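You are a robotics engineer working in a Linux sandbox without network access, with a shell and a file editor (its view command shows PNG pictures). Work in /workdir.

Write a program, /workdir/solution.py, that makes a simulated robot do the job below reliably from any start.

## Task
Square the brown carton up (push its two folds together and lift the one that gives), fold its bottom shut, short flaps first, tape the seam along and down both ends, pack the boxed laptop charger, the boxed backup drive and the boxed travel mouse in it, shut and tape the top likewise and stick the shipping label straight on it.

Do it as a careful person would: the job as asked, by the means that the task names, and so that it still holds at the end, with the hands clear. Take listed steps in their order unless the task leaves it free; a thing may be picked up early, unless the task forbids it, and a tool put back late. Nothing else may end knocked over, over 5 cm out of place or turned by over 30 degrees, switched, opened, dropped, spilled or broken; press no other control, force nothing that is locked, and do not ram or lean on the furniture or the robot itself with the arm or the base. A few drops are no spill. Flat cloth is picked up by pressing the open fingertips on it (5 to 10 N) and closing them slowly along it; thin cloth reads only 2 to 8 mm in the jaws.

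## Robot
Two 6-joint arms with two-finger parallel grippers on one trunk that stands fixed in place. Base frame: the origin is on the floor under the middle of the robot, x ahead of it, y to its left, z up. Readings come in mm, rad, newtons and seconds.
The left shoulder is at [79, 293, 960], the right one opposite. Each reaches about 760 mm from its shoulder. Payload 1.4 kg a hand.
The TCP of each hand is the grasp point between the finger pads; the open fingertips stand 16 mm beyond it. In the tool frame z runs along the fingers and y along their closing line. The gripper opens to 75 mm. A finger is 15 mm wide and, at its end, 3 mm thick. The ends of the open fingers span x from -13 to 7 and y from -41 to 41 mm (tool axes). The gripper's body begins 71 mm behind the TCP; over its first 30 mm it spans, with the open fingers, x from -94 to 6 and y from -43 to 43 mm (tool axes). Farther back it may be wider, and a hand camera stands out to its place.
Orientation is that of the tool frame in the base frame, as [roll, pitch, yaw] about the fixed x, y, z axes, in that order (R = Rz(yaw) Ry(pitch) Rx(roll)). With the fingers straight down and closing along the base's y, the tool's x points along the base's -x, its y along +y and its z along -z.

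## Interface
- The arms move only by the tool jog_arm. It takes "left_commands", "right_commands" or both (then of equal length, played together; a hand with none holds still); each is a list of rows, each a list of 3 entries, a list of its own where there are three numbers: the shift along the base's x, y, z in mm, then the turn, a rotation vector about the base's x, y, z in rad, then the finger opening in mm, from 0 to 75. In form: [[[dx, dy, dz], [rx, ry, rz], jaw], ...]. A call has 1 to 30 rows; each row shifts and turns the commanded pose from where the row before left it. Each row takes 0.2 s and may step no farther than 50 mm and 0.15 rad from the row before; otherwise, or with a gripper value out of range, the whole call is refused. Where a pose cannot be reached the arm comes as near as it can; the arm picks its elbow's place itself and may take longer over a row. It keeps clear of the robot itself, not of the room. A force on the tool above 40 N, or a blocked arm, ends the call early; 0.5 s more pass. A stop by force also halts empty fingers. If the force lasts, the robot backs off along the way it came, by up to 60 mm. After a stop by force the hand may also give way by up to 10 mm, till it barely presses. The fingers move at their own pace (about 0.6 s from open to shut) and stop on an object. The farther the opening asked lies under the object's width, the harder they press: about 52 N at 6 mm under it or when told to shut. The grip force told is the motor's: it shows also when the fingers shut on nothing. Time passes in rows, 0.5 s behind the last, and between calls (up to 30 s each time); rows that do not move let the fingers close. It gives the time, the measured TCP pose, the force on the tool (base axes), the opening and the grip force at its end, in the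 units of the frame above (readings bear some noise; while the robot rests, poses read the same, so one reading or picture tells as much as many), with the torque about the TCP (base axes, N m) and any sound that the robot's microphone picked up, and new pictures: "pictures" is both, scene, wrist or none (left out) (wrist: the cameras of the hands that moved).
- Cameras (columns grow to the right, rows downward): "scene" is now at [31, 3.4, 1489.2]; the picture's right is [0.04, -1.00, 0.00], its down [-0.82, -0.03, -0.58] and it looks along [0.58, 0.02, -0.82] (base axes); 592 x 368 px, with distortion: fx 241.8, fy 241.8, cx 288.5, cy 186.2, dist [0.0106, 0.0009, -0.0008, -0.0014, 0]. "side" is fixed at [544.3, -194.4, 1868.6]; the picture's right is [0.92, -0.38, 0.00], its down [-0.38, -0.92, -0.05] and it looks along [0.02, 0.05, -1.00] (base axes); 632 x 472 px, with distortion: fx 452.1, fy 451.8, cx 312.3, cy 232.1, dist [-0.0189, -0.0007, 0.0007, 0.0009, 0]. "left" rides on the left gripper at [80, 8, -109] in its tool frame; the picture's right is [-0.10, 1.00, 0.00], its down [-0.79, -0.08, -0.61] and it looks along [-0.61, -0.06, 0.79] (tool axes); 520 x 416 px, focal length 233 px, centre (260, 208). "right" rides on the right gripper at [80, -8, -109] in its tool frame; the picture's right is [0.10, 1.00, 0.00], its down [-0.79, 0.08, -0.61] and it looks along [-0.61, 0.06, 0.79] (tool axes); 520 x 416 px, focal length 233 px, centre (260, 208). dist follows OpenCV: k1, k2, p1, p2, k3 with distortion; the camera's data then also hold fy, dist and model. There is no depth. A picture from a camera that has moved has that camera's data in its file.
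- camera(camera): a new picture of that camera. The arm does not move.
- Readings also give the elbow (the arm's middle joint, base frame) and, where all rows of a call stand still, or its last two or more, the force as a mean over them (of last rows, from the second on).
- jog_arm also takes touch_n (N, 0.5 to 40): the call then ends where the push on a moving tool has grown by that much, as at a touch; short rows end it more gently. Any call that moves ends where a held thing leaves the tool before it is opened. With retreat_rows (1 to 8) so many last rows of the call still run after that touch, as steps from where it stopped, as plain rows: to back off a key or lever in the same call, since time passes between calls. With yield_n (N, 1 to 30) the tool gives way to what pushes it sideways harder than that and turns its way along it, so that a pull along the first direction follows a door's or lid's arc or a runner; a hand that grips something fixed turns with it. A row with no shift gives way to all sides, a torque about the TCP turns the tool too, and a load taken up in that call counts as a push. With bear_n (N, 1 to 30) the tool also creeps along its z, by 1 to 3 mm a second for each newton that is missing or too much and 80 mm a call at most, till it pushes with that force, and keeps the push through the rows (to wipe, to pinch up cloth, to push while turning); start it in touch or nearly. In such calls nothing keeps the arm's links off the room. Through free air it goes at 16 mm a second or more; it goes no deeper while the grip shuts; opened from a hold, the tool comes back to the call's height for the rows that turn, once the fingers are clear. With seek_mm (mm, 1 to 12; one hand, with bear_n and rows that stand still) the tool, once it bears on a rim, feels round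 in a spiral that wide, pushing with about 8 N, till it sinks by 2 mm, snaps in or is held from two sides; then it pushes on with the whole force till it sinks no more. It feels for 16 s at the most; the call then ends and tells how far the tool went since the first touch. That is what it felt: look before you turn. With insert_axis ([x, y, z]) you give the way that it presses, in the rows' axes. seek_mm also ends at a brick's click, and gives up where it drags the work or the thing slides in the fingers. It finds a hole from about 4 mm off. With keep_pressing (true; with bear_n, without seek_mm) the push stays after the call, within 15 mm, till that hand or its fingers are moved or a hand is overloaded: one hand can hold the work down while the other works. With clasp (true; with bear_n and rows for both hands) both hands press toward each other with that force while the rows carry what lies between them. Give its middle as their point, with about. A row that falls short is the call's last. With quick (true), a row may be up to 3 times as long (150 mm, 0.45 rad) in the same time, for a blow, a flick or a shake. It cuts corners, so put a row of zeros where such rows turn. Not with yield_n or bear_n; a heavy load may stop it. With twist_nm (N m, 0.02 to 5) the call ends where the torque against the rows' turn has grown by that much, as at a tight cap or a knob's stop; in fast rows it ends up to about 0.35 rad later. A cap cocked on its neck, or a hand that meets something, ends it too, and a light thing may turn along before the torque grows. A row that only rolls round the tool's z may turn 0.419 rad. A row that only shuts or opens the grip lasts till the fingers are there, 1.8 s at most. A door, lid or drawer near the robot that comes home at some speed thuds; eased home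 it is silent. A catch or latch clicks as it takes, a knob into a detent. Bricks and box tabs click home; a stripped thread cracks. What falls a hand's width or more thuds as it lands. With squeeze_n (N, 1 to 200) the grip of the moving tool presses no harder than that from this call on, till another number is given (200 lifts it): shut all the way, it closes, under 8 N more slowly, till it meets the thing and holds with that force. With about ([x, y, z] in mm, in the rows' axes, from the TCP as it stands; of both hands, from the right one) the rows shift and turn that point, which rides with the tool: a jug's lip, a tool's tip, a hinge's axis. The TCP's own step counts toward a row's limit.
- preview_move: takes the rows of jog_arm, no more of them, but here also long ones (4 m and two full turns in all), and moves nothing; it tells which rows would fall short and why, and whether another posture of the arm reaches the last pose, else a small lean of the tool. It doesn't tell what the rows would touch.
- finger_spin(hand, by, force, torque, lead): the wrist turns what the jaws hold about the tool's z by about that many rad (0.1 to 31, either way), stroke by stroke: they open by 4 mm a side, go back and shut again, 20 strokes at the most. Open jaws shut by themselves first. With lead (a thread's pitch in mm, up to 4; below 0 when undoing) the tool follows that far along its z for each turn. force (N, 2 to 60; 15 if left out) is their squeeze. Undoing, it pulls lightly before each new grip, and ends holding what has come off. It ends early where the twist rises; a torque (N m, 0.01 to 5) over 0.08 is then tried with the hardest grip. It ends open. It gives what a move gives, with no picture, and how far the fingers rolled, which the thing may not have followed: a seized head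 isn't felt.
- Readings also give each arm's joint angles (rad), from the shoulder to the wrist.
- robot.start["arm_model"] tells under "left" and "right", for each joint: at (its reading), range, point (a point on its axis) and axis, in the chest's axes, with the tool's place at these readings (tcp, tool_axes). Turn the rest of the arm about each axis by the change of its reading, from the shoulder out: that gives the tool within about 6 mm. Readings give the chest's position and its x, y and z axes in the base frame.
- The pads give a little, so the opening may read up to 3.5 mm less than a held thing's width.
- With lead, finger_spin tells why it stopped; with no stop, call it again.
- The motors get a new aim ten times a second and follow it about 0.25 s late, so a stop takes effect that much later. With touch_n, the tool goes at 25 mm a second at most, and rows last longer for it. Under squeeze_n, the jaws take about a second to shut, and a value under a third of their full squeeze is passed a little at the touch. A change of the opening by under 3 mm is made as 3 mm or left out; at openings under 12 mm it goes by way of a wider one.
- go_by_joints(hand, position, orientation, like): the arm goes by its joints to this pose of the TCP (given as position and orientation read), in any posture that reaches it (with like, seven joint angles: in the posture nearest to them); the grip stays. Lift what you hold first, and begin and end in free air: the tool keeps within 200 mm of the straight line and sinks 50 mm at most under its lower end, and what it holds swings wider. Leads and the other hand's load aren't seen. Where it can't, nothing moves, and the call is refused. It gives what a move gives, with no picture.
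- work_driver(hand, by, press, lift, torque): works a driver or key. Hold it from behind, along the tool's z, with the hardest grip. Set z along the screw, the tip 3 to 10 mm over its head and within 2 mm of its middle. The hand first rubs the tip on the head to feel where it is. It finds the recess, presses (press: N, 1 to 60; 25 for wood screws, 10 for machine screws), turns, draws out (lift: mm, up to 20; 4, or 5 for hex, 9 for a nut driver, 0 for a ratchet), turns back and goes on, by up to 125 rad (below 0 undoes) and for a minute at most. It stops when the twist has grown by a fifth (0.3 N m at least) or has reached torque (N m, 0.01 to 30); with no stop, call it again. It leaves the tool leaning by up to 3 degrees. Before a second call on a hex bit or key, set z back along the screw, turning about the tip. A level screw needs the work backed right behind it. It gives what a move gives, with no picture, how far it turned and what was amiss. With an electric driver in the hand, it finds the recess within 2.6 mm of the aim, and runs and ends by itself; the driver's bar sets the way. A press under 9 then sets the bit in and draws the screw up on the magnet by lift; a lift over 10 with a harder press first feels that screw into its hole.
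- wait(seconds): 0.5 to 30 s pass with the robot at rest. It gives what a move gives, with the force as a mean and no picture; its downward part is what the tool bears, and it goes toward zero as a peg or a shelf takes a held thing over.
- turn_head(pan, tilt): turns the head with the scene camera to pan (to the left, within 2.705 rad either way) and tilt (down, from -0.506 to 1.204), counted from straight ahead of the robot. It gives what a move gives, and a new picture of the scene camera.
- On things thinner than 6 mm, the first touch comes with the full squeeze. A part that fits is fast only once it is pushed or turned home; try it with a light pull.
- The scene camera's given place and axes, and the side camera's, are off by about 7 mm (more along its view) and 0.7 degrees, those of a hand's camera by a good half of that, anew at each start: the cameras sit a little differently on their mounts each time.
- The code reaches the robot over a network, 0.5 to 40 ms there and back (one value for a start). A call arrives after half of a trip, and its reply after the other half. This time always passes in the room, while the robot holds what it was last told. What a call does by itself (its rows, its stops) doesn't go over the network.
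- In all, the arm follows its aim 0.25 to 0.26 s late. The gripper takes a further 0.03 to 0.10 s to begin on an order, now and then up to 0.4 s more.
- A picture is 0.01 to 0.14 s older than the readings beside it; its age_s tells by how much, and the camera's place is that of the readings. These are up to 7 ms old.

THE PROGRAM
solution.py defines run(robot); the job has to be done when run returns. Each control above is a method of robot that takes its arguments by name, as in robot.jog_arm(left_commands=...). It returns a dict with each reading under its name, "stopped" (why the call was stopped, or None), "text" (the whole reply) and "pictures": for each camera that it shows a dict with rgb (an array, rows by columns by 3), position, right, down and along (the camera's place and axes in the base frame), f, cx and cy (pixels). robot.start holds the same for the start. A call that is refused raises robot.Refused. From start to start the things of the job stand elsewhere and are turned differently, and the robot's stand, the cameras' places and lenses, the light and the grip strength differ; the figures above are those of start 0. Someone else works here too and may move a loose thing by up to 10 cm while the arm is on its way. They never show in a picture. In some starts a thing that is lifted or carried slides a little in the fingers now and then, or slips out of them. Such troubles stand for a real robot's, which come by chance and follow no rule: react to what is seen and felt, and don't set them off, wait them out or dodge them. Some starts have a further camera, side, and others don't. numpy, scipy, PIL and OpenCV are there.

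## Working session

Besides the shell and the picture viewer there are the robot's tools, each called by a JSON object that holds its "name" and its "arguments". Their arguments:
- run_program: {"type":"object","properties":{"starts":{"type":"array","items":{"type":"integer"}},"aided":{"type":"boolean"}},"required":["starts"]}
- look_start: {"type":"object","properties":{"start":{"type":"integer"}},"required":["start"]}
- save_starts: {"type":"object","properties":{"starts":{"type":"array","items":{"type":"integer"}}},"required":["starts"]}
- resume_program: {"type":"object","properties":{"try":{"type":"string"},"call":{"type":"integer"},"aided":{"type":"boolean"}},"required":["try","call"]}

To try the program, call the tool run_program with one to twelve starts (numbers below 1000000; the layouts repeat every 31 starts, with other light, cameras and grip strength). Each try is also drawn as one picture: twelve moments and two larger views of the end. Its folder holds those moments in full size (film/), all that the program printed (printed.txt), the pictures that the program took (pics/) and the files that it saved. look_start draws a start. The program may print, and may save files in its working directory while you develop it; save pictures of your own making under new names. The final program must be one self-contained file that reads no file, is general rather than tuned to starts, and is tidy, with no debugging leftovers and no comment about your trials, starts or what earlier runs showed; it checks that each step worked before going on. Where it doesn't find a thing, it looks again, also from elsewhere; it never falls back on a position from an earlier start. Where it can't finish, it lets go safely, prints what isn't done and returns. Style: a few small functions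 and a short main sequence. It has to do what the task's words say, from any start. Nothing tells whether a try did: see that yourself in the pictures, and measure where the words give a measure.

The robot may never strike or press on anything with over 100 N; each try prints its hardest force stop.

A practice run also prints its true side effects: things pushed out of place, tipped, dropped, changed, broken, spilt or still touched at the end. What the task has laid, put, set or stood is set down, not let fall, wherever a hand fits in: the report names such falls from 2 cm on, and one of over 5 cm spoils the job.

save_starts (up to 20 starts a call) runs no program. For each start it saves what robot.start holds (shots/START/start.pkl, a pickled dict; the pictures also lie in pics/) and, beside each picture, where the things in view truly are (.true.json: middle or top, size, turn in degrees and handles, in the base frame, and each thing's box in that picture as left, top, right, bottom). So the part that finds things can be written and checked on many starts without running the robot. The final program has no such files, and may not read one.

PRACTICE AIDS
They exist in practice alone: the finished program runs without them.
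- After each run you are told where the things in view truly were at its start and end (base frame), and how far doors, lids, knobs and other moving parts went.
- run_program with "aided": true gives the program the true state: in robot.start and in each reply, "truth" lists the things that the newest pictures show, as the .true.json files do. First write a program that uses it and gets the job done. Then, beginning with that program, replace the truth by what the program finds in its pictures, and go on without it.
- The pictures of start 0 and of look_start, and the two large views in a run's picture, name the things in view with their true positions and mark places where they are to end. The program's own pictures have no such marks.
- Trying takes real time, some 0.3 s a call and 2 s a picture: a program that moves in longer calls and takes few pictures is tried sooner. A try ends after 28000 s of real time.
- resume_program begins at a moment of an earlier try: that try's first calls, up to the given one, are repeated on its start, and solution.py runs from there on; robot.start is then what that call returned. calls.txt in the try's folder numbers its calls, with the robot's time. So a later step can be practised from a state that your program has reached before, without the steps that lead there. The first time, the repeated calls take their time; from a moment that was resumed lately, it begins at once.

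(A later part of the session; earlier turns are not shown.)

View /workdir/v/g.png

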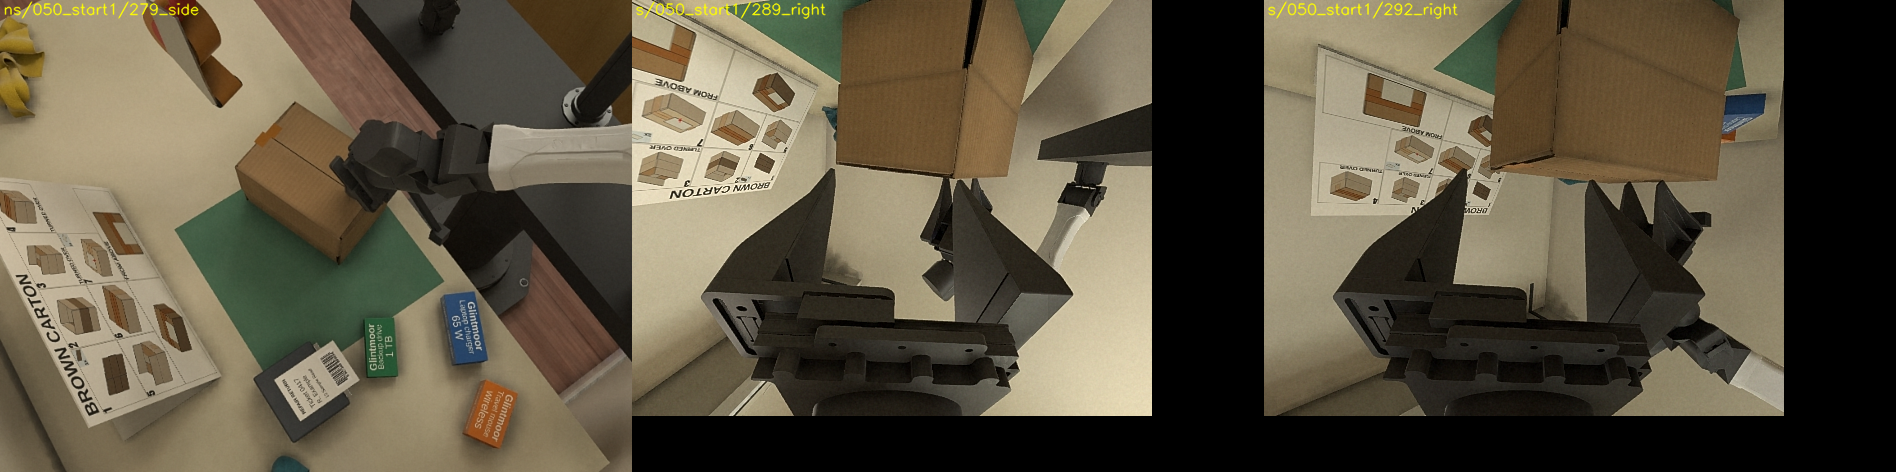

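```bash
cd /workdir; ls; ls src tools; cat solution.py
```

```text
build
pics
runs
shots
solution.py
src
start0
tools
v
src:
10_base.py
20_sight.py
30_things.py
40_arms.py
45_plan.py
50_survey.py
60_gun.py
62_square.py
64_flaps.py
66_tape.py

tools:
__pycache__
ba0.py
ba1.py
ba2.py
ba3.py
ba4.py
ba5.py
bl.py
build.py
cam.py
col.py
design.py
dev.py
edge.py
exp_sq.py
exp_sq2.py
exp_tip.py
geo.py
kfit.py
kin.py
kit.py
last.py
lay.py
layouts.pkl
layouts.py
lg
mont.py
mv.py
off.py
s1.py
s2.py
s3.py
s4.py
steps.py
import sys; sys.path.insert(0,'/workdir/tools')
from kit import *
@guard
def run(b):
    m=level(b.belief['carton'][2]);R=partial(roller_aim,b)
    b.move(10,right=[R(-20,12,8),R(-20,50,8),R(-190,50,5)]);b.show()
    P=np.array([425,-590,32.]);b.travel(right=gun_aim(P,WORK_GRASP,120));lay_gun(b,WORK_GRASP,P)
    e=R(-108,-30,0).point
    for h,s in((70,25),(40,35)):
        t=reaching(h,s);go(b,'right',Aim(e-t@[-10,0,110],t,75));b.snap('right')
```

```bash
cd /workdir; cat src/10_base.py src/40_arms.py src/60_gun.py src/66_tape.py; cat tools/kit.py
```

```text
"""Square up a flat carton, shut and tape its bottom, pack it, shut and tape its top, label it.

Lengths are in mm, forces in N, angles in degrees (joint angles and rotation vectors in rad).
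"""
from collections import namedtuple
from functools import partial
from itertools import cycle

import cv2
import numpy as np
from scipy.spatial.distance import cdist
from scipy.spatial.transform import Rotation

X, Y, Z = np.eye(3)
ZERO = np.zeros(3)
HANDS = ('left', 'right')
BENCH, ROOM_LEFT = 740.0, 480.0


class Trouble(Exception):
    """A step did not work."""


# ---------------------------------------------------------------- geometry

def unit(v):
    return np.asarray(v, float) / np.linalg.norm(v)


def rot(vector):
    return cv2.Rodrigues(np.asarray(vector, float))[0]


def rotvec(matrix):
    return Rotation.from_matrix(matrix).as_rotvec()


def turn(axis, degrees):
    return rot(np.asarray(axis) * np.radians(degrees))


def mix(a, b, degrees):
    """Direction a, swung by an angle toward the perpendicular direction b."""
    return a * np.cos(np.radians(degrees)) + b * np.sin(np.radians(degrees))


def level(heading):
    return mix(X, Y, heading)


def heading_of(v):
    return np.degrees(np.arctan2(v[1], v[0]))


def wrap(degrees, period=360):
    return (degrees + period / 2) % period - period / 2


def on_bench(p, height=0.0):
    return np.array([p[0], p[1], BENCH + height])


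def frame(fingers, camera_side):
    """Tool frame with the fingers along one direction and the camera toward another."""
    z = unit(fingers)
    x = unit(camera_side - z * (z @ camera_side))
    return np.column_stack([x, np.cross(z, x), z])


def reaching(heading, slope, roll=0.0):
    """Tool frame whose fingers point along a heading and down by a slope, camera below."""
    ahead = level(heading)
    return frame(mix(ahead, -Z, slope), mix(-Z, -ahead, slope)) @ turn(Z, roll)


# ---------------------------------------------------------------- the arms' build

JOINT_MIN = np.array([-2.583, -1.536, 0.035, -1.536, 0.035, -2.059])
JOINT_MAX = np.array([3.019, 2.059, 3.054, 1.536, 3.107, 2.059])
STIFFNESS = np.array([330e3, 400e3, 280e3, 14e3, 12e3, 10e3])
LINKS = np.array([[0, 0, 0], [20, 0, 0], [20, 0, 264], [265, 0, 324], [339, 0, 324],
                  [374.3, 0, 324], [505.3, 0, 280.0]])
LINK_WEIGHTS, FLEX = [0, 0, 12, 5, 4.5, 8, 3], 1.05e-6
SIDE = {'left': 1, 'right': -1}
TIP = np.array([-3, 0, 16.0])


def shoulder(hand):
    return np.array([60, 300 * SIDE[hand], 960.0])


def forward(hand, joints):
    """Points on the six joint axes and the TCP, the tool frame, and the axes."""
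    side = SIDE[hand]
    points = LINKS + shoulder(hand)
    axes = np.array([-side * Z, Y, Y, Y, side * Z, -side * X])
    tool = np.column_stack([-Z, Y, X])
    for j, angle in enumerate(joints - np.array([0, 0, np.pi / 2, 0, np.pi / 2, 0])):
        step = rot(axes[j] * angle)
        points[j + 1:] = points[j] + (points[j + 1:] - points[j]) @ step.T
        axes[j + 1:] = axes[j + 1:] @ step.T
        tool = step @ tool
    return points, tool, axes


def inverse(hand, tcp, tool):
    """Joint angles for a pose, and the room (degrees, or mm / 2 of reach) left to the limits."""
    side = SIDE[hand]
    wrist = tcp - tool @ [44, 0, 166.3] - shoulder(hand)
    swing = np.arctan2(wrist[1], wrist[0])
    local = rot(-swing * Z) @ tool
    pitch = np.arctan2(-local[2, 2], local[0, 2])
    pitch += 2 * np.pi * (pitch < -2)
    yaw = np.arcsin(np.clip(local[1, 2], -1, 1))
    out = np.hypot(wrist[0], wrist[1]) - 20 - 74 * np.cos(pitch)
    up = wrist[2] + 74 * np.sin(pitch)
    upper, fore, span = 264, np.hypot(245, 60), np.hypot(out, up)
    bend = np.arccos(np.clip((span ** 2 + upper ** 2 - fore ** 2) / (2 * span * upper), -1, 1))
    lift = np.arctan2(out, up) - bend
    dip = np.arctan2(upper * np.cos(lift) - up, out - upper * np.sin(lift)) + np.arctan2(60, 245)
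    rest = (rot(pitch * Y) @ rot(yaw * Z)).T @ local
    joints = np.array([-side * swing, lift, dip - lift + np.pi / 2, pitch - dip,
                       np.pi / 2 + side * yaw, -side * np.arctan2(rest[2, 1], rest[1, 1])])
    room = np.degrees(min((joints - JOINT_MIN).min(), (JOINT_MAX - joints).min()))
    return joints, min(room, (upper + fore - span) / 2)


def droop(hand, joints):
    """How far the links bend under their own weight, as joint angles."""
    points, _, axes = forward(hand, joints)
    moments = np.cross(points[None] - points[:6, None], -Z) * np.triu([LINK_WEIGHTS] * 6)[..., None]
    return FLEX * (axes * moments.sum(1)).sum(1)


def true_arm(hand, joints, errors):
    """Like forward, for an arm whose errors are six joint offsets and a shift."""
    points, tool, axes = forward(hand, joints + errors[:6] + droop(hand, joints))
    return points + errors[6:9], tool, axes


# ---------------------------------------------------------------- moving the arms

Aim = namedtuple('Aim', 'point tool jaw force at', defaults=(None, ZERO, TIP))
Aim.__doc__ = 'The tool point at goes to point and exerts force there; jaw None leaves the grip.'
GIVE = np.r_[[0.28] * 3, [0.03] * 3]
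REST = np.array([0.0, -0.3, 1.35, 0.55, 1.57, 0.0])


def tcp_of(aim):
    return aim.point - aim.tool @ aim.at


def aim_of(hand, joints):
    points, tool, _ = forward(hand, joints)
    return Aim(points[-1] + tool @ TIP, tool)


def between(a, b, share):
    start = tcp_of(a) + a.tool @ b.at
    return Aim(start + share * (b.point - start), rot(share * rotvec(b.tool @ a.tool.T)) @ a.tool,
               b.jaw, a.force + share * (b.force - a.force), b.at)


class Bot:
    """The robot, with its arms' errors taken out as far as the pictures have shown them."""

    def __init__(self, robot):
        self.robot, self.reply, self.belief = robot, robot.start, Belief()
        self.belief.set('scene', 0, HEAD_SIGMA)
        self.mounts, self.sent, self.aims, self.bench_colours = {}, {}, {}, {}
        self.jaws = dict.fromkeys(HANDS, 75.0)
        self.loads = dict.fromkeys(HANDS, (0.0, ZERO))
        for hand in HANDS:
            self.belief.set(hand, 0, ARM_SIGMA)
            self.take_up(hand)
            (tcp, tool), (eye, axes) = self.sent[hand], camera_pose(robot.start['pictures'][hand])
            self.mounts[hand] = tool.T @ (eye - tcp), tool.T @ axes

    def note(self, *words):
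        pass

    def take_up(self, hand):
        """Go on from where the hand has got to."""
        self.sent[hand] = (np.array(self.reply[hand + '_position'], float),
                           Rotation.from_euler('xyz', self.reply[hand + '_orientation']).as_matrix())
        self.aims[hand] = self.where(hand)

    def readings(self, hand):
        return np.delete(self.reply[hand + '_joint angles'], 2)

    def joints(self, hand):
        """The joint readings, less what the links give under load."""
        return self.readings(hand) - GIVE * (inverse(hand, *self.sent[hand])[0] - self.readings(hand))

    def where(self, hand, at=TIP):
        points, tool, _ = true_arm(hand, self.joints(hand), self.belief[hand])
        return Aim(points[-1] + tool @ at, tool, at=at)

    def gap(self, hand):
        return self.reply[hand + '_finger_gap']

    def force(self, hand):
        return np.array(self.reply.get(hand + '_mean force', self.reply[hand + '_contact_force']))

    def shifted(self, hand, shift=ZERO, **changes):
        return self.aims[hand]._replace(point=self.aims[hand].point + shift, **{'jaw': None, **changes})

    def command(self, hand, aim):
        """The joint command that brings the true tool to the aim, bearing its force and load."""
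        errors = self.belief[hand]
        joints = inverse(hand, tcp_of(aim) - errors[6:9], aim.tool)[0]
        points, _, axes = forward(hand, joints)
        weight, middle = self.loads[hand]
        moments = (np.cross(aim.point - points[:6], aim.force)
                   + np.cross(tcp_of(aim) + aim.tool @ middle - points[:6], weight * Z))
        bearing = (1 + GIVE) * (axes * moments).sum(1) / STIFFNESS
        return joints - errors[:6] - droop(hand, joints) + bearing

    def move(self, speed=25, swing=0.11, hold=1, **paths):
        """Move the named hands in step, on straight lines through an aim or a list of aims."""
        paths = {hand: path if isinstance(path, list) else [path] for hand, path in paths.items()}
        steps = {hand: [] for hand in paths}
        for stage in zip(*paths.values()):
            legs = [(hand, self.aims[hand], goal) for hand, goal in zip(paths, stage)]
            count = int(max(max(np.linalg.norm(b.point - between(a, b, 0).point) / speed,
                                np.linalg.norm(rotvec(b.tool @ a.tool.T)) / swing,
                                np.linalg.norm(b.force - a.force) / 4) for _, a, b in legs) + 0.999) or 1
            for hand, a, b in legs:
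                steps[hand] += [(self.command(hand, between(a, b, (k + 1) / count)), b.jaw) for k in range(count)]
                self.aims[hand] = b
        self.play(steps, hold)

    def travel(self, hold=1, **goals):
        """Move the named hands through free air by their joints, to aims or joint angles."""
        legs = {}
        for hand, goal in goals.items():
            goal = goal if isinstance(goal, Aim) else aim_of(hand, goal)
            legs[hand] = inverse(hand, *self.sent[hand])[0], self.command(hand, goal), goal.jaw
            self.aims[hand] = goal
        count = int(max(abs(b - a) @ [9, 6, 6, 5, 5, 4] for a, b, _ in legs.values()) * 0.8) + 2
        shares = (1 - np.cos(np.pi * np.arange(1, count + 1) / count)) / 4 + np.arange(1, count + 1) / count / 2
        self.play({hand: [(a + share * (b - a), jaw) for share in shares]
                   for hand, (a, b, jaw) in legs.items()}, hold)

    def grip(self, hand, jaw):
        self.move(hold=3, **{hand: self.shifted(hand, jaw=jaw)})
        return self.gap(hand)

    def play(self, steps, hold):
        """Send joint commands as rows; a call that is cut short is a trouble."""
        rows = {hand: [] for hand in steps}
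        for stage in zip(*steps.values()):
            changes = {}
            for hand, (joints, jaw) in zip(steps, stage):
                points, tool, _ = forward(hand, np.clip(joints, JOINT_MIN + [0, 0, 0.15, 0, 0, 0] + 0.005,
                                                        JOINT_MAX - 0.005))
                changes[hand] = points[-1] - self.sent[hand][0], rotvec(tool @ self.sent[hand][1].T)
                self.sent[hand] = points[-1], tool
                self.jaws[hand] = self.jaws[hand] if jaw is None else float(jaw)
            parts = int(max(max(np.linalg.norm(shift) / 49, np.linalg.norm(spin) / 0.147)
                            for shift, spin in changes.values())) + 1
            for hand, (shift, spin) in changes.items():
                rows[hand] += [[(shift / parts).tolist(), (spin / parts).tolist(), self.jaws[hand]]] * parts
        for hand in rows:
            rows[hand] += [[[0, 0, 0], [0, 0, 0], self.jaws[hand]]] * hold
        for first in range(0, len(rows[hand]), 30):
            self.reply = self.robot.jog_arm(
                pictures='none', **{hand + '_commands': rows[hand][first:first + 30] for hand in rows})
            if self.reply['stopped'] or 'out of reach' in self.reply['text']:
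                for hand in rows:
                    self.take_up(hand)
                raise Trouble(self.reply['stopped'] or 'a pose is out of reach')

    def snap(self, camera):
        picture = self.robot.camera(camera=camera)['pictures'][camera]
        if camera == 'scene':
            view = View(camera, picture)
        else:
            view = View(camera, picture, self.joints(camera), self.mounts[camera])
        view.place(self.belief)
        if camera in self.bench_colours:
            view.classify(self.bench_colours[camera])
        return view


# ---------------------------------------------------------------- handling the tape gun

HANDLE, ROLLER, GUN_MIDDLE = np.array([[-106, -26.5, 0], [103, -60, 0], [-16, -6.5, 0]])
GUN_WEIGHT = 4.5
CARRY_GRASP, WORK_GRASP = reaching(0, 80), reaching(0, 70, 180)


def gun_aim(pose, grasp, lift=0.0, jaw=None):
    """The hand round the handle of a gun that lies at pose."""
    axes = turn(Z, pose[2])
    return Aim(on_bench(pose, 29 + lift) + axes @ HANDLE, axes @ grasp, jaw, at=ZERO)


def take_gun(bot, grasp):
    go(bot, 'right', gun_aim(bot.belief['gun'], grasp, 85, 60))
    bot.note('gun fit', glance(bot, 'right', 'gun', [3, 3, 2]))
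    pose = bot.belief['gun']
    bot.move(15, right=[gun_aim(pose, grasp, 40), gun_aim(pose, grasp)])
    if not 17 < bot.grip('right', 0) < 27:
        raise Trouble('the tape gun is not in the hand')
    bot.belief.drop('gun')
    bot.loads['right'] = GUN_WEIGHT, grasp.T @ (GUN_MIDDLE - HANDLE)
    bot.move(15, right=gun_aim(pose, grasp, 45))


def lay_gun(bot, grasp, pose):
    bot.move(20, right=gun_aim(pose, grasp, 45))
    bot.move(8, right=gun_aim(pose, grasp, 1))
    bot.loads['right'] = 0.0, ZERO
    bot.move(hold=2, right=gun_aim(pose, grasp))
    bot.grip('right', 60)
    bot.belief.set('gun', pose, [4, 4, 3], gun_shape)
    bot.move(20, right=gun_aim(pose, grasp, 85))


# ---------------------------------------------------------------- taping

ROLLER_RADIUS = 12.0


def roller_aim(bot, along, height, tilt, force=ZERO):
    """The gun upright over the seam, its roller's axis so far along the carton and over its top.

    At tilt 0 the gun points straight down; with a negative tilt its handle leads the way.
    """
    pose = bot.belief['carton']
    ahead = level(pose[2])
    x, y = mix(-Z, ahead, tilt), mix(-ahead, -Z, tilt)
    point = on_bench(pose, rim(bot) + BOARD / 2 + height) + along * ahead
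    return Aim(point, np.column_stack([x, y, np.cross(x, y)]) @ WORK_GRASP, None, force, WORK_GRASP.T @ (ROLLER - HANDLE))
"dev harness: logging, truth, checkpoints"
import sys,os,glob,pickle,time,traceback
sys.path[:0]=['/workdir/build']
import job
from job import *
np.set_printoptions(precision=1,suppress=True,linewidth=200)
def log(*a):
    with open('log.txt','a') as f: print(*a,file=f)
I=lambda v:np.round(v).astype(int)
class Proxy:
    def __init__(s,robot): s.r=robot;s.start=robot.start;s.Refused=robot.Refused;s.calls=0;s.truth={};s.seen=set();s.note(robot.start)
    def note(s,r):
        if r.get('truth'): s.seen={t['name'] for t in r['truth']}
        for t in r.get('truth') or []: s.truth[t['name']]=t
    def __getattr__(s,n):
        def f(**k): r=getattr(s.r,n)(**k);s.calls+=1;s.note(r);return r
        return f
class Dev(Bot):
    def play(s,steps,hold,**k):
        q0={h:s.readings(h) for h in steps}
        try: Bot.play(s,steps,hold,**k)
        except Trouble as e: log('  TROUBLE',str(e)[:100],[I(s.where(h).point) for h in steps]);raise
        fr=[f for f in traceback.extract_stack() if f.name not in('play','move','travel','grip')][-1]
        for h in steps:
            a=s.aims[h];w=s.where(h,a.at);q,m=inverse(h,tcp_of(a),a.tool)
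            log('%s:%d'%(fr.name[:9],fr.lineno),'%.0f'%s.reply['time'],h[0],I(w.point),'e',I(w.point-a.point),I(np.degrees(rotvec(w.tool@a.tool.T))),'F',I(s.force(h)),'g%.0f'%s.gap(h),'!!%d'%m if m<3 else '')
            with open('q.txt','a') as f: print(int(h=='left'),*inverse(h,*s.sent[h])[0],*s.readings(h),*steps[h][max(0,len(steps[h])-3)][0],*q0[h],np.linalg.norm(a.force),hold,file=f)
    def snap(s,c):
        v=Bot.snap(s,c);return v
    def mark(s,name):
        s.reply=s.robot.wait(seconds=0.5);d={k:v for k,v in s.__dict__.items() if k not in('robot','reply')}
        pickle.dump((d,s.robot.calls,s.robot.truth,[s.reply[h+'_position'] for h in HANDS]),open('mark_%.1f.pkl'%s.reply['time'],'wb'));log('MARK',name,'call',s.robot.calls,'t',s.reply['time'])
    def show(s,tag='',cam='side'):
        r=s.robot.camera(camera=cam if cam in s.robot.start['pictures'] or s.has_side else 'scene');T=s.robot.truth;t=T.get('brown carton')
        if t: log('   >',tag,I(t['centre']),'yaw',t['yaw'],'tilt',t.get('tilt'),'old'*('brown carton' not in s.robot.seen),' '.join('%s=%s'%(''.join(w[0] for w in n.split()[2:]),t['now']) for n,t in sorted(T.items()) if 'now' in t and n in s.robot.seen and 'back wall' not in n and 'right wall' not in n and abs(t['now'])>1.5),[n for n in s.robot.seen if 'tape' in n and n!='red tape gun'] or '')
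def begin(robot):
    p=Proxy(robot);st=robot.start
    if st['time']>0:
        found=[]
        for f in sorted(glob.glob('/workdir/runs/*/mark_*.pkl'))[::-1]:
            dt=abs(float(f.split('mark_')[1][:-4])-st['time'])
            if dt<.35:
                d,n,T,pos=pickle.load(open(f,'rb'));found.append((dt+max(np.abs(np.array(x)-st[h+'_position']).max() for h,x in zip(HANDS,pos)),len(found),f,d,n,T))
        if found and min(found)[0]<3:
            e,_,f,d,n,T=min(found)
            if e>.4:log('state mismatch',e,f)
            b=Dev.__new__(Dev);b.__dict__.update(d);b.robot=p;b.reply=st;p.calls=n;p.truth={**T,**p.truth};return b
        raise SystemExit('NO STATE %s %s %s'%(st['time'],st['left_position'],st['right_position']))
    b=Dev(p);b.has_side='side' in st['pictures'];return b
def note(s,*a): log('   #',*a)
Dev.note=note
def truths(T):
    o={}
    for n,k in(('charger','boxed laptop charger'),('drive','boxed backup drive'),('mouse','boxed travel mouse'),('feeder','shipping label'),('carton','brown carton')):
        if k in T:o[n]=np.r_[T[k]['centre'][:2],T[k]['yaw']]
    if 'red tape gun' in T:t=T['red tape gun'];o['gun']=np.r_[(t['centre']+38.5*level(t['yaw'])+9.5*level(t['yaw']+90))[:2],t['yaw']]
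    return o
def errs(belief,T):
    s=''
    for n,t in truths(T).items():
        if n in belief.slots:
            e=belief[n][:3]-t;e[2]=wrap(e[2],360 if n in('gun','feeder') else 180);s+=' %s %s'%(n[:2],e)
    return s
def pin(b):
    "shift the belief's gauge onto the truth (dev only)"
    T=truths(b.robot.truth);d=np.mean([T[n][:2]-b.belief[n][:2] for n in ITEMS],0);B=b.belief
    for n in B.slots:B.mean[B.slots[n][6:8] if n in HANDS else B.slots[n][:2]]+=d
    log('pinned',d,errs(B,b.robot.truth))

def guard(f):
    def run(robot):
        b=begin(robot)
        try: f(b)
        except (Trouble,AssertionError) as e:
            fr=traceback.extract_tb(e.__traceback__);log('FAILED',repr(e)[:150],[(x.name,x.lineno) for x in fr[1:4]]);b.show()
    return run
class DryRobot:
    "kinematic stand-in: goes exactly where it is told"
    Refused=RuntimeError
    def __init__(s,b): s.b=b;s.truth={};s.seen=set();s.calls=0;s.t=0;s.start=dict(pictures={})
    def reply(s,**k):
        r=dict(time=s.t,stopped=None,text='')
        for h in HANDS:
            p,R=s.b.sent[h];r.update({h+'_position':p,h+'_orientation':Rotation.from_matrix(R).as_euler('xyz'),h+'_joint angles':np.insert(inverse(h,p,R)[0],2,0),h+'_finger_gap':max(s.b.jaws[h],s.gap),h+'_contact_force':ZERO})
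        return r
    gap=2.5
    def jog_arm(s,**k): s.t+=.5+.2*len(k.get('left_commands',k.get('right_commands')));return s.reply()
    wait=reply
def dry(run,name=-1):
    "state of a checkpoint with a kinematic robot; pictures are skipped"
    f=sorted(glob.glob('/workdir/runs/%s*/mark_*.pkl'%run),key=lambda f:float(f.split('mark_')[1][:-4]))[name];d,n,T,pos=pickle.load(open(f,'rb'))
    b=Dev.__new__(Dev);b.__dict__.update(d);b.robot=DryRobot(b);b.robot.truth=T;b.reply=b.robot.reply();b.show=b.mark=lambda *a:None;b.snap=lambda c:None
    job.refine=lambda bel,v,r,names=None,rough=False:dict.fromkeys(bel.shapes,.6)
    os.chdir('/tmp');open('log.txt','w');return b
```

```bash
cd /workdir; cat src/64_flaps.py src/45_plan.py; ls runs | tail -5; ls runs/050_start1 runs/050_start1/pics; cat runs/048_start1/solution.py 2>/dev/null | head -30
```

```text
# ---------------------------------------------------------------- folding flaps

LEFT_END, RIGHT_END, NEAR, FAR = range(4)


def rim(bot):
    return bot.belief.shapes['carton'].args[0]


def hinge(bot, flap):
    return hinges(rim(bot), bot.belief['carton'])[flap]


def on_flap(bot, flap, angle, reach, along, off):
    """A point off the middle plane of an upper flap that is folded in by an angle."""
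    middle, half, inward = hinge(bot, flap)
    return middle + along * unit(half) + reach * mix(Z, inward, angle) + off * mix(-inward, Z, angle)


def scene_with(bot, angles):
    """The obstacles as they are once some flaps stand at other angles."""
    pose = bot.belief['carton']
    pose[4 + np.array(list(angles), int)] = list(angles.values())
    return obstacles(bot, ['carton']) + [faces(solid) for solid in box_shape(rim(bot), pose)]


def believe_flaps(bot, angles):
    for flap, angle in angles.items():
        bot.belief.mean[bot.belief.slots['carton'][4 + flap]] = angle


def believe_square(bot):
    """The carton has been pushed square about its near wall."""
    middle = hinge(bot, NEAR)[0] + (SHORT + BOARD) / 2 * hinge(bot, NEAR)[2]
    bot.belief.mean[bot.belief.slots['carton'][[0, 1, 3]]] = *middle[:2], 0


def pinch_flap(bot, hand, flap, angles=(), places=(85, 75, 60), shared=2):
    """Pinch a long flap at the hand's own end and bear down; gives aims that swing it through some angles.

    The other hand stays where it is for the first few of the steps.
    """
    _, half, inward = hinge(bot, flap)
    own, now = SIDE[hand] * unit(half), bot.belief['carton'][4 + flap]
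    angles = [now, now, *angles]

    def path(lean, side, place):
        aims = [Aim(on_flap(bot, flap, angle, 58, SIDE[hand] * place, 0),
                    frame(-mix(mix(Z, inward, angle), own, lean), side * own), 9, at=ZERO) for angle in angles]
        return [aims[0]._replace(point=aims[0].point - back * aims[0].tool[:, 2], jaw=30) for back in (65, 0)] + aims[2:]
    aims = choose(bot, hand, (path(lean, side, place) for place in places for lean in (70, 80, 60, 50, 40, 30, 20, 10, 0)
                              for side in (1, -1)), [scene_with(bot, {flap: angle}) for angle in angles],
                  [bot.where(other_hand(hand))] * shared + [None] * len(angles), 15)
    go(bot, hand, aims[0])
    bot.move(12, **{hand: aims[1]})
    if not 0.7 < bot.grip(hand, 0) < 8:
        raise Trouble('the flap is not in the fingers')
    bot.move(**{hand: bot.shifted(hand, force=-3 * Z)})
    return [aim._replace(jaw=None, force=-3 * Z) for aim in aims[2:]]


def withdraw(bot, hand, jaw=None):
    """Ease off, open the jaws if told, and draw the hand back."""
    if jaw:
        bot.move(hold=3, **{hand: bot.shifted(hand, force=ZERO, jaw=jaw)})
    lift = 0 if jaw else 30
    bot.move(15, **{hand: bot.shifted(hand, lift * Z - 60 * bot.aims[hand].tool[:, 2], force=ZERO)})


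def flap_path(bot, hand, flap, angles, ways, tools, jaw=0, others={}, beside=None):
    """Aims that swing a flap through some angles with a fingertip, by the clearest of the tools and ways.

    A way is the reach from the hinge and the place along it. With open jaws the flap stands
    between the fingers, and the outer finger pushes it. The last aim also has to suit the angles
    of other flaps, and an aim of the other hand, if these are given.
    """
    inward, now = hinge(bot, flap)[2], bot.belief['carton'][4 + flap]
    steps = [(now, 25, 45), (now, 25, 0), (now, 4, 0)] + [(angle, 2, 0) for angle in angles]

    def path(tool, way):
        tip = TIP - jaw / 2 * Y * np.sign(inward @ tool[:, 1])
        return [Aim(on_flap(bot, flap, angle, *way, off) + lift * Z, tool, jaw, at=tip) for angle, off, lift in steps]
    scenes = [scene_with(bot, {flap: step[0]}) for step in steps[:-1]] + [scene_with(bot, {flap: angles[-1], **others})]
    mate = bot.where(other_hand(hand))
    return choose(bot, hand, (path(tool, way) for tool in tools for way in ways), scenes,
                  [mate] * len(scenes[1:]) + [beside or mate])


def follow(bot, hand, aims):
    go(bot, hand, aims[0])
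    bot.move(12, **{hand: aims[1:]})
    bot.show(hand)


def straddling(closing, slopes, twists=(0,)):
    """Tool frames whose jaws close along a level direction."""
    ahead = np.cross(closing, Z)
    return [frame(fingers, side * np.cross(turn(Z, twist) @ closing, fingers)) for twist in twists for slope in slopes
            for fingers in [turn(Z, twist) @ mix(ahead, -Z, slope)] for side in (1, -1)]


def shut_short_flaps(bot):
    along = level(bot.belief['carton'][2])
    follow(bot, 'left', flap_path(bot, 'left', LEFT_END, (75, 96), [(55, s) for s in (-57, -40, 0)],
                                  [tool for tool in TOOLS if tool[2, 2] > -0.7]))
    believe_flaps(bot, {LEFT_END: 90})
    follow(bot, 'right', flap_path(bot, 'right', RIGHT_END, (75, 95), [(66, s) for s in (-25, -30, -20)],
                                   straddling(along, (70, 75, 65, 80), (0, -10)), 75, {FAR: 50}))
    believe_flaps(bot, {RIGHT_END: 90})
    withdraw(bot, 'left')
    bot.show('covered')


def shut_long_flaps(bot):
    along = level(bot.belief['carton'][2])
    aims = pinch_flap(bot, 'left', FAR, (15, 30, 48, 64, 78), shared=5)
    bot.move(10, left=aims[:3])
    withdraw(bot, 'right')
    go(bot, 'right', REST)
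    bot.move(10, left=aims[3:])
    cover = partial(flap_path, bot, 'left', NEAR, (55, 72, 90), [(55, s) for s in (50, 65)],
                    straddling(np.cross(along, Z), (50, 40, 60, 30), (0, 10, 20, -10)), 45)
    believe_flaps(bot, {FAR: 90})
    later = cover()[-1]
    believe_flaps(bot, {FAR: 78})
    aims = flap_path(bot, 'right', FAR, (80, 90), [(55, s) for s in (-35, -55)], TOOLS, beside=later)
    follow(bot, 'right', aims[:-1])
    withdraw(bot, 'left', 14)
    bot.show('left away')
    bot.move(12, right=[aims[-1], aims[-1]._replace(force=-8 * Z)])
    believe_flaps(bot, {FAR: 90})
    bot.show('far down')
    bot.move(10, left=pinch_flap(bot, 'left', NEAR, (15, 30, 48, 64, 78, 60, 40), shared=9))
    believe_flaps(bot, {NEAR: 38})
    withdraw(bot, 'left', 30)
    bot.show('released')
    follow(bot, 'left', cover())
    believe_flaps(bot, {NEAR: 90})
    bot.move(left=bot.shifted('left', force=-12 * Z))
    withdraw(bot, 'right')
    go(bot, 'right', REST)
    bot.show('shut')


# ---------------------------------------------------------------- keeping clear

HAND_BALLS = np.array(
    [[x, side * (2 + 3 * t), 16 - 87 * t, 3 + 2 * t, side] for t in np.linspace(0.15, 1, 6)
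     for x in np.linspace(-9 - 81 * t, 3, 2 + int(4 * t)) for side in (1, -1)]
    + [[x, y, z, 10, 0] for x in range(-84, 0, 20) for y in (-33, 0, 33) for z in (-81, -93)]
    + [[x, y, -88, 10, 0] for x in (-84, -60) for y in (-58, 58)]
    + [[-44, 0, z, 34, 0] for z in (-115, -140, -166)]
    + [[x, 0, -116, 7, 0] for x in range(0, 61, 15)] + [[83, 0, -109, 19, 0]], float)


def balls(hand, aim, jaw):
    """Centres and radii of balls that fill the hand and the forearm, and the room to the limits."""
    joints, room = inverse(hand, tcp_of(aim), aim.tool)
    points = forward(hand, joints)[0]
    local = HAND_BALLS[:, :3] + HAND_BALLS[:, 4:] * jaw / 2 * Y
    centres = np.vstack([tcp_of(aim) + local @ aim.tool.T, np.linspace(points[2], points[3], 7),
                         np.linspace(points[3], points[4], 2)])
    return centres, np.r_[HAND_BALLS[:, 3], [36] * 7, 42, 42], room


def obstacles(bot, ignore=()):
    return [faces(solid) for name in bot.belief.shapes if name not in ('mat', *ignore)
            for solid in bot.belief.solids(name)]


def ease(bot, hand, aim, jaw, walls, other=None):
    """How freely the hand stands there: the least of its clearance (mm) and its joints' room."""
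    centres, radii, room = balls(hand, aim, jaw)
    gaps = np.min([centres[:, 2] - BENCH, ROOM_LEFT - centres[:, 1]]
                  + [(centres @ normals.T - offsets).max(1) for normals, offsets in walls], 0) - radii
    if other is not None:
        gaps = np.minimum(gaps, (cdist(centres, other[0]) - other[1]).min(1) - radii - 10)
    from_tip = np.r_[TIP[2] - HAND_BALLS[:, 2], [100] * 9]
    return min(2 * room, ((gaps + 2) / np.clip(from_tip / 100, 0.15, 1)).min())


def other_hand(hand):
    return HANDS[hand == 'left']


def choose(bot, hand, plans, scenes, beside=(None,), enough=25):
    """The plan (a list of aims) whose tightest aim is the easiest; earlier plans win ties.

    scenes are the obstacles, and beside the other hand's aims, at each step of a plan.
    """
    mate = other_hand(hand)
    others = [aim and balls(mate, aim, bot.jaws[mate] if aim.jaw is None else aim.jaw) for aim in beside]
    best, best_ease = None, -np.inf
    for plan in plans:
        least, jaw = enough, bot.jaws[hand]
        for aim in plan:
            if least > best_ease:
                least = min(least, 2 * inverse(hand, tcp_of(aim), aim.tool)[1])
        for aim, walls, other in zip(plan, cycle(scenes), cycle(others)):
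            jaw = jaw if aim.jaw is None else aim.jaw
            if least > best_ease:
                least = min(least, ease(bot, hand, aim, jaw, walls, other))
        if least > best_ease:
            best, best_ease = plan, least
    bot.note('ease', hand, round(best_ease), describe(best[0].tool))
    if best_ease < 0:
        raise Trouble(f'the {hand} hand finds no room')
    return best


def describe(tool):
    heading, slope = heading_of(tool[:, 2]), np.degrees(np.arcsin(-tool[2, 2]))
    return round(heading), round(slope), round(heading_of((reaching(heading, slope).T @ tool)[:, 0]))


TOOLS = [reaching(heading, slope, roll) for slope in (60, 70, 50, 80, 40, 30, 20)
         for heading in range(-140, 141, 20) for roll in range(-180, 180, 30)]


def go(bot, hand, goal, ignore=()):
    """Travel through free air to an aim or to joint angles, by the clearest of a few ways."""
    end = inverse(hand, tcp_of(goal), goal.tool)[0] if isinstance(goal, Aim) else goal
    start, walls, mate = bot.readings(hand), obstacles(bot, ignore), other_hand(hand)
    other = balls(mate, bot.where(mate), bot.jaws[mate])
    raised = [np.r_[q[0], REST[1:3], q[3:]] for q in (start, end)]
    ways = [[], [(start + end) / 2 + [0, -0.3, -0.1, 0.2, 0, 0]], [(start + end) / 4 + REST / 2], [REST], raised]

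    def way_ease(way):
        stops = [start, *way, end]
        return min(20, *(ease(bot, hand, aim_of(hand, np.clip(q, JOINT_MIN + 0.2, JOINT_MAX - 0.2)), 75, walls, other)
                         for a, b in zip(stops, stops[1:]) for q in np.linspace(a, b, 9)[1:-1]))
    for joints in max(ways, key=way_ease):
        bot.travel(hold=0, **{hand: joints})
    bot.travel(**{hand: goal})


def pointing_at(hand, target, distance):
    """Aims from which the hand's camera has the target in the free half of its picture."""
    straight = heading_of(target - shoulder(hand))
    for slope in (55, 45, 65, 35):
        for heading in straight - SIDE[hand] * np.array([25, 10, 40, -5]):
            tool = reaching(heading, slope)
            yield [Aim(target - tool @ [10, 0, distance], tool, 75)]
046_start1
047_start1
048_start1
049_start1
050_start1
runs/050_start1:
calls.txt
film
film.png
log.txt
pics
printed.txt
q.txt
solution.py

runs/050_start1/pics:
279_side.json
279_side.png
289_right.json
289_right.png
292_right.json
292_right.png
import sys; sys.path.insert(0,'/workdir/tools')
from kit import *
@guard
def run(b):
    b.belief.mean[b.belief.slots['carton'][:2]]=430,-153
    take_gun(b,WORK_GRASP)
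    b.move(30,right=b.shifted('right',200*Z))
    b.travel(right=roller_aim(b,-190,40,5));b.mark('gun up')
    m=level(b.belief['carton'][2]);R=partial(roller_aim,b)
    b.move(15,right=[R(-150,-60,8),R(-128,-60,8)]);b.snap('right');b.show()
    b.move(5,right=[R(-120,-60,8),R(-120,-60,8,3*m)]);b.snap('right');b.show()
    b.move(6,right=R(-120,-10,8,3*m));b.snap('right');b.show()
    b.move(5,right=[R(-120,0,8,3*m),R(-117,8.5,8,2*m-2*Z),R(-108,12,8,-5*Z),R(-40,12,5,-6*Z)]);b.snap('right');b.show();b.snap('scene')
```

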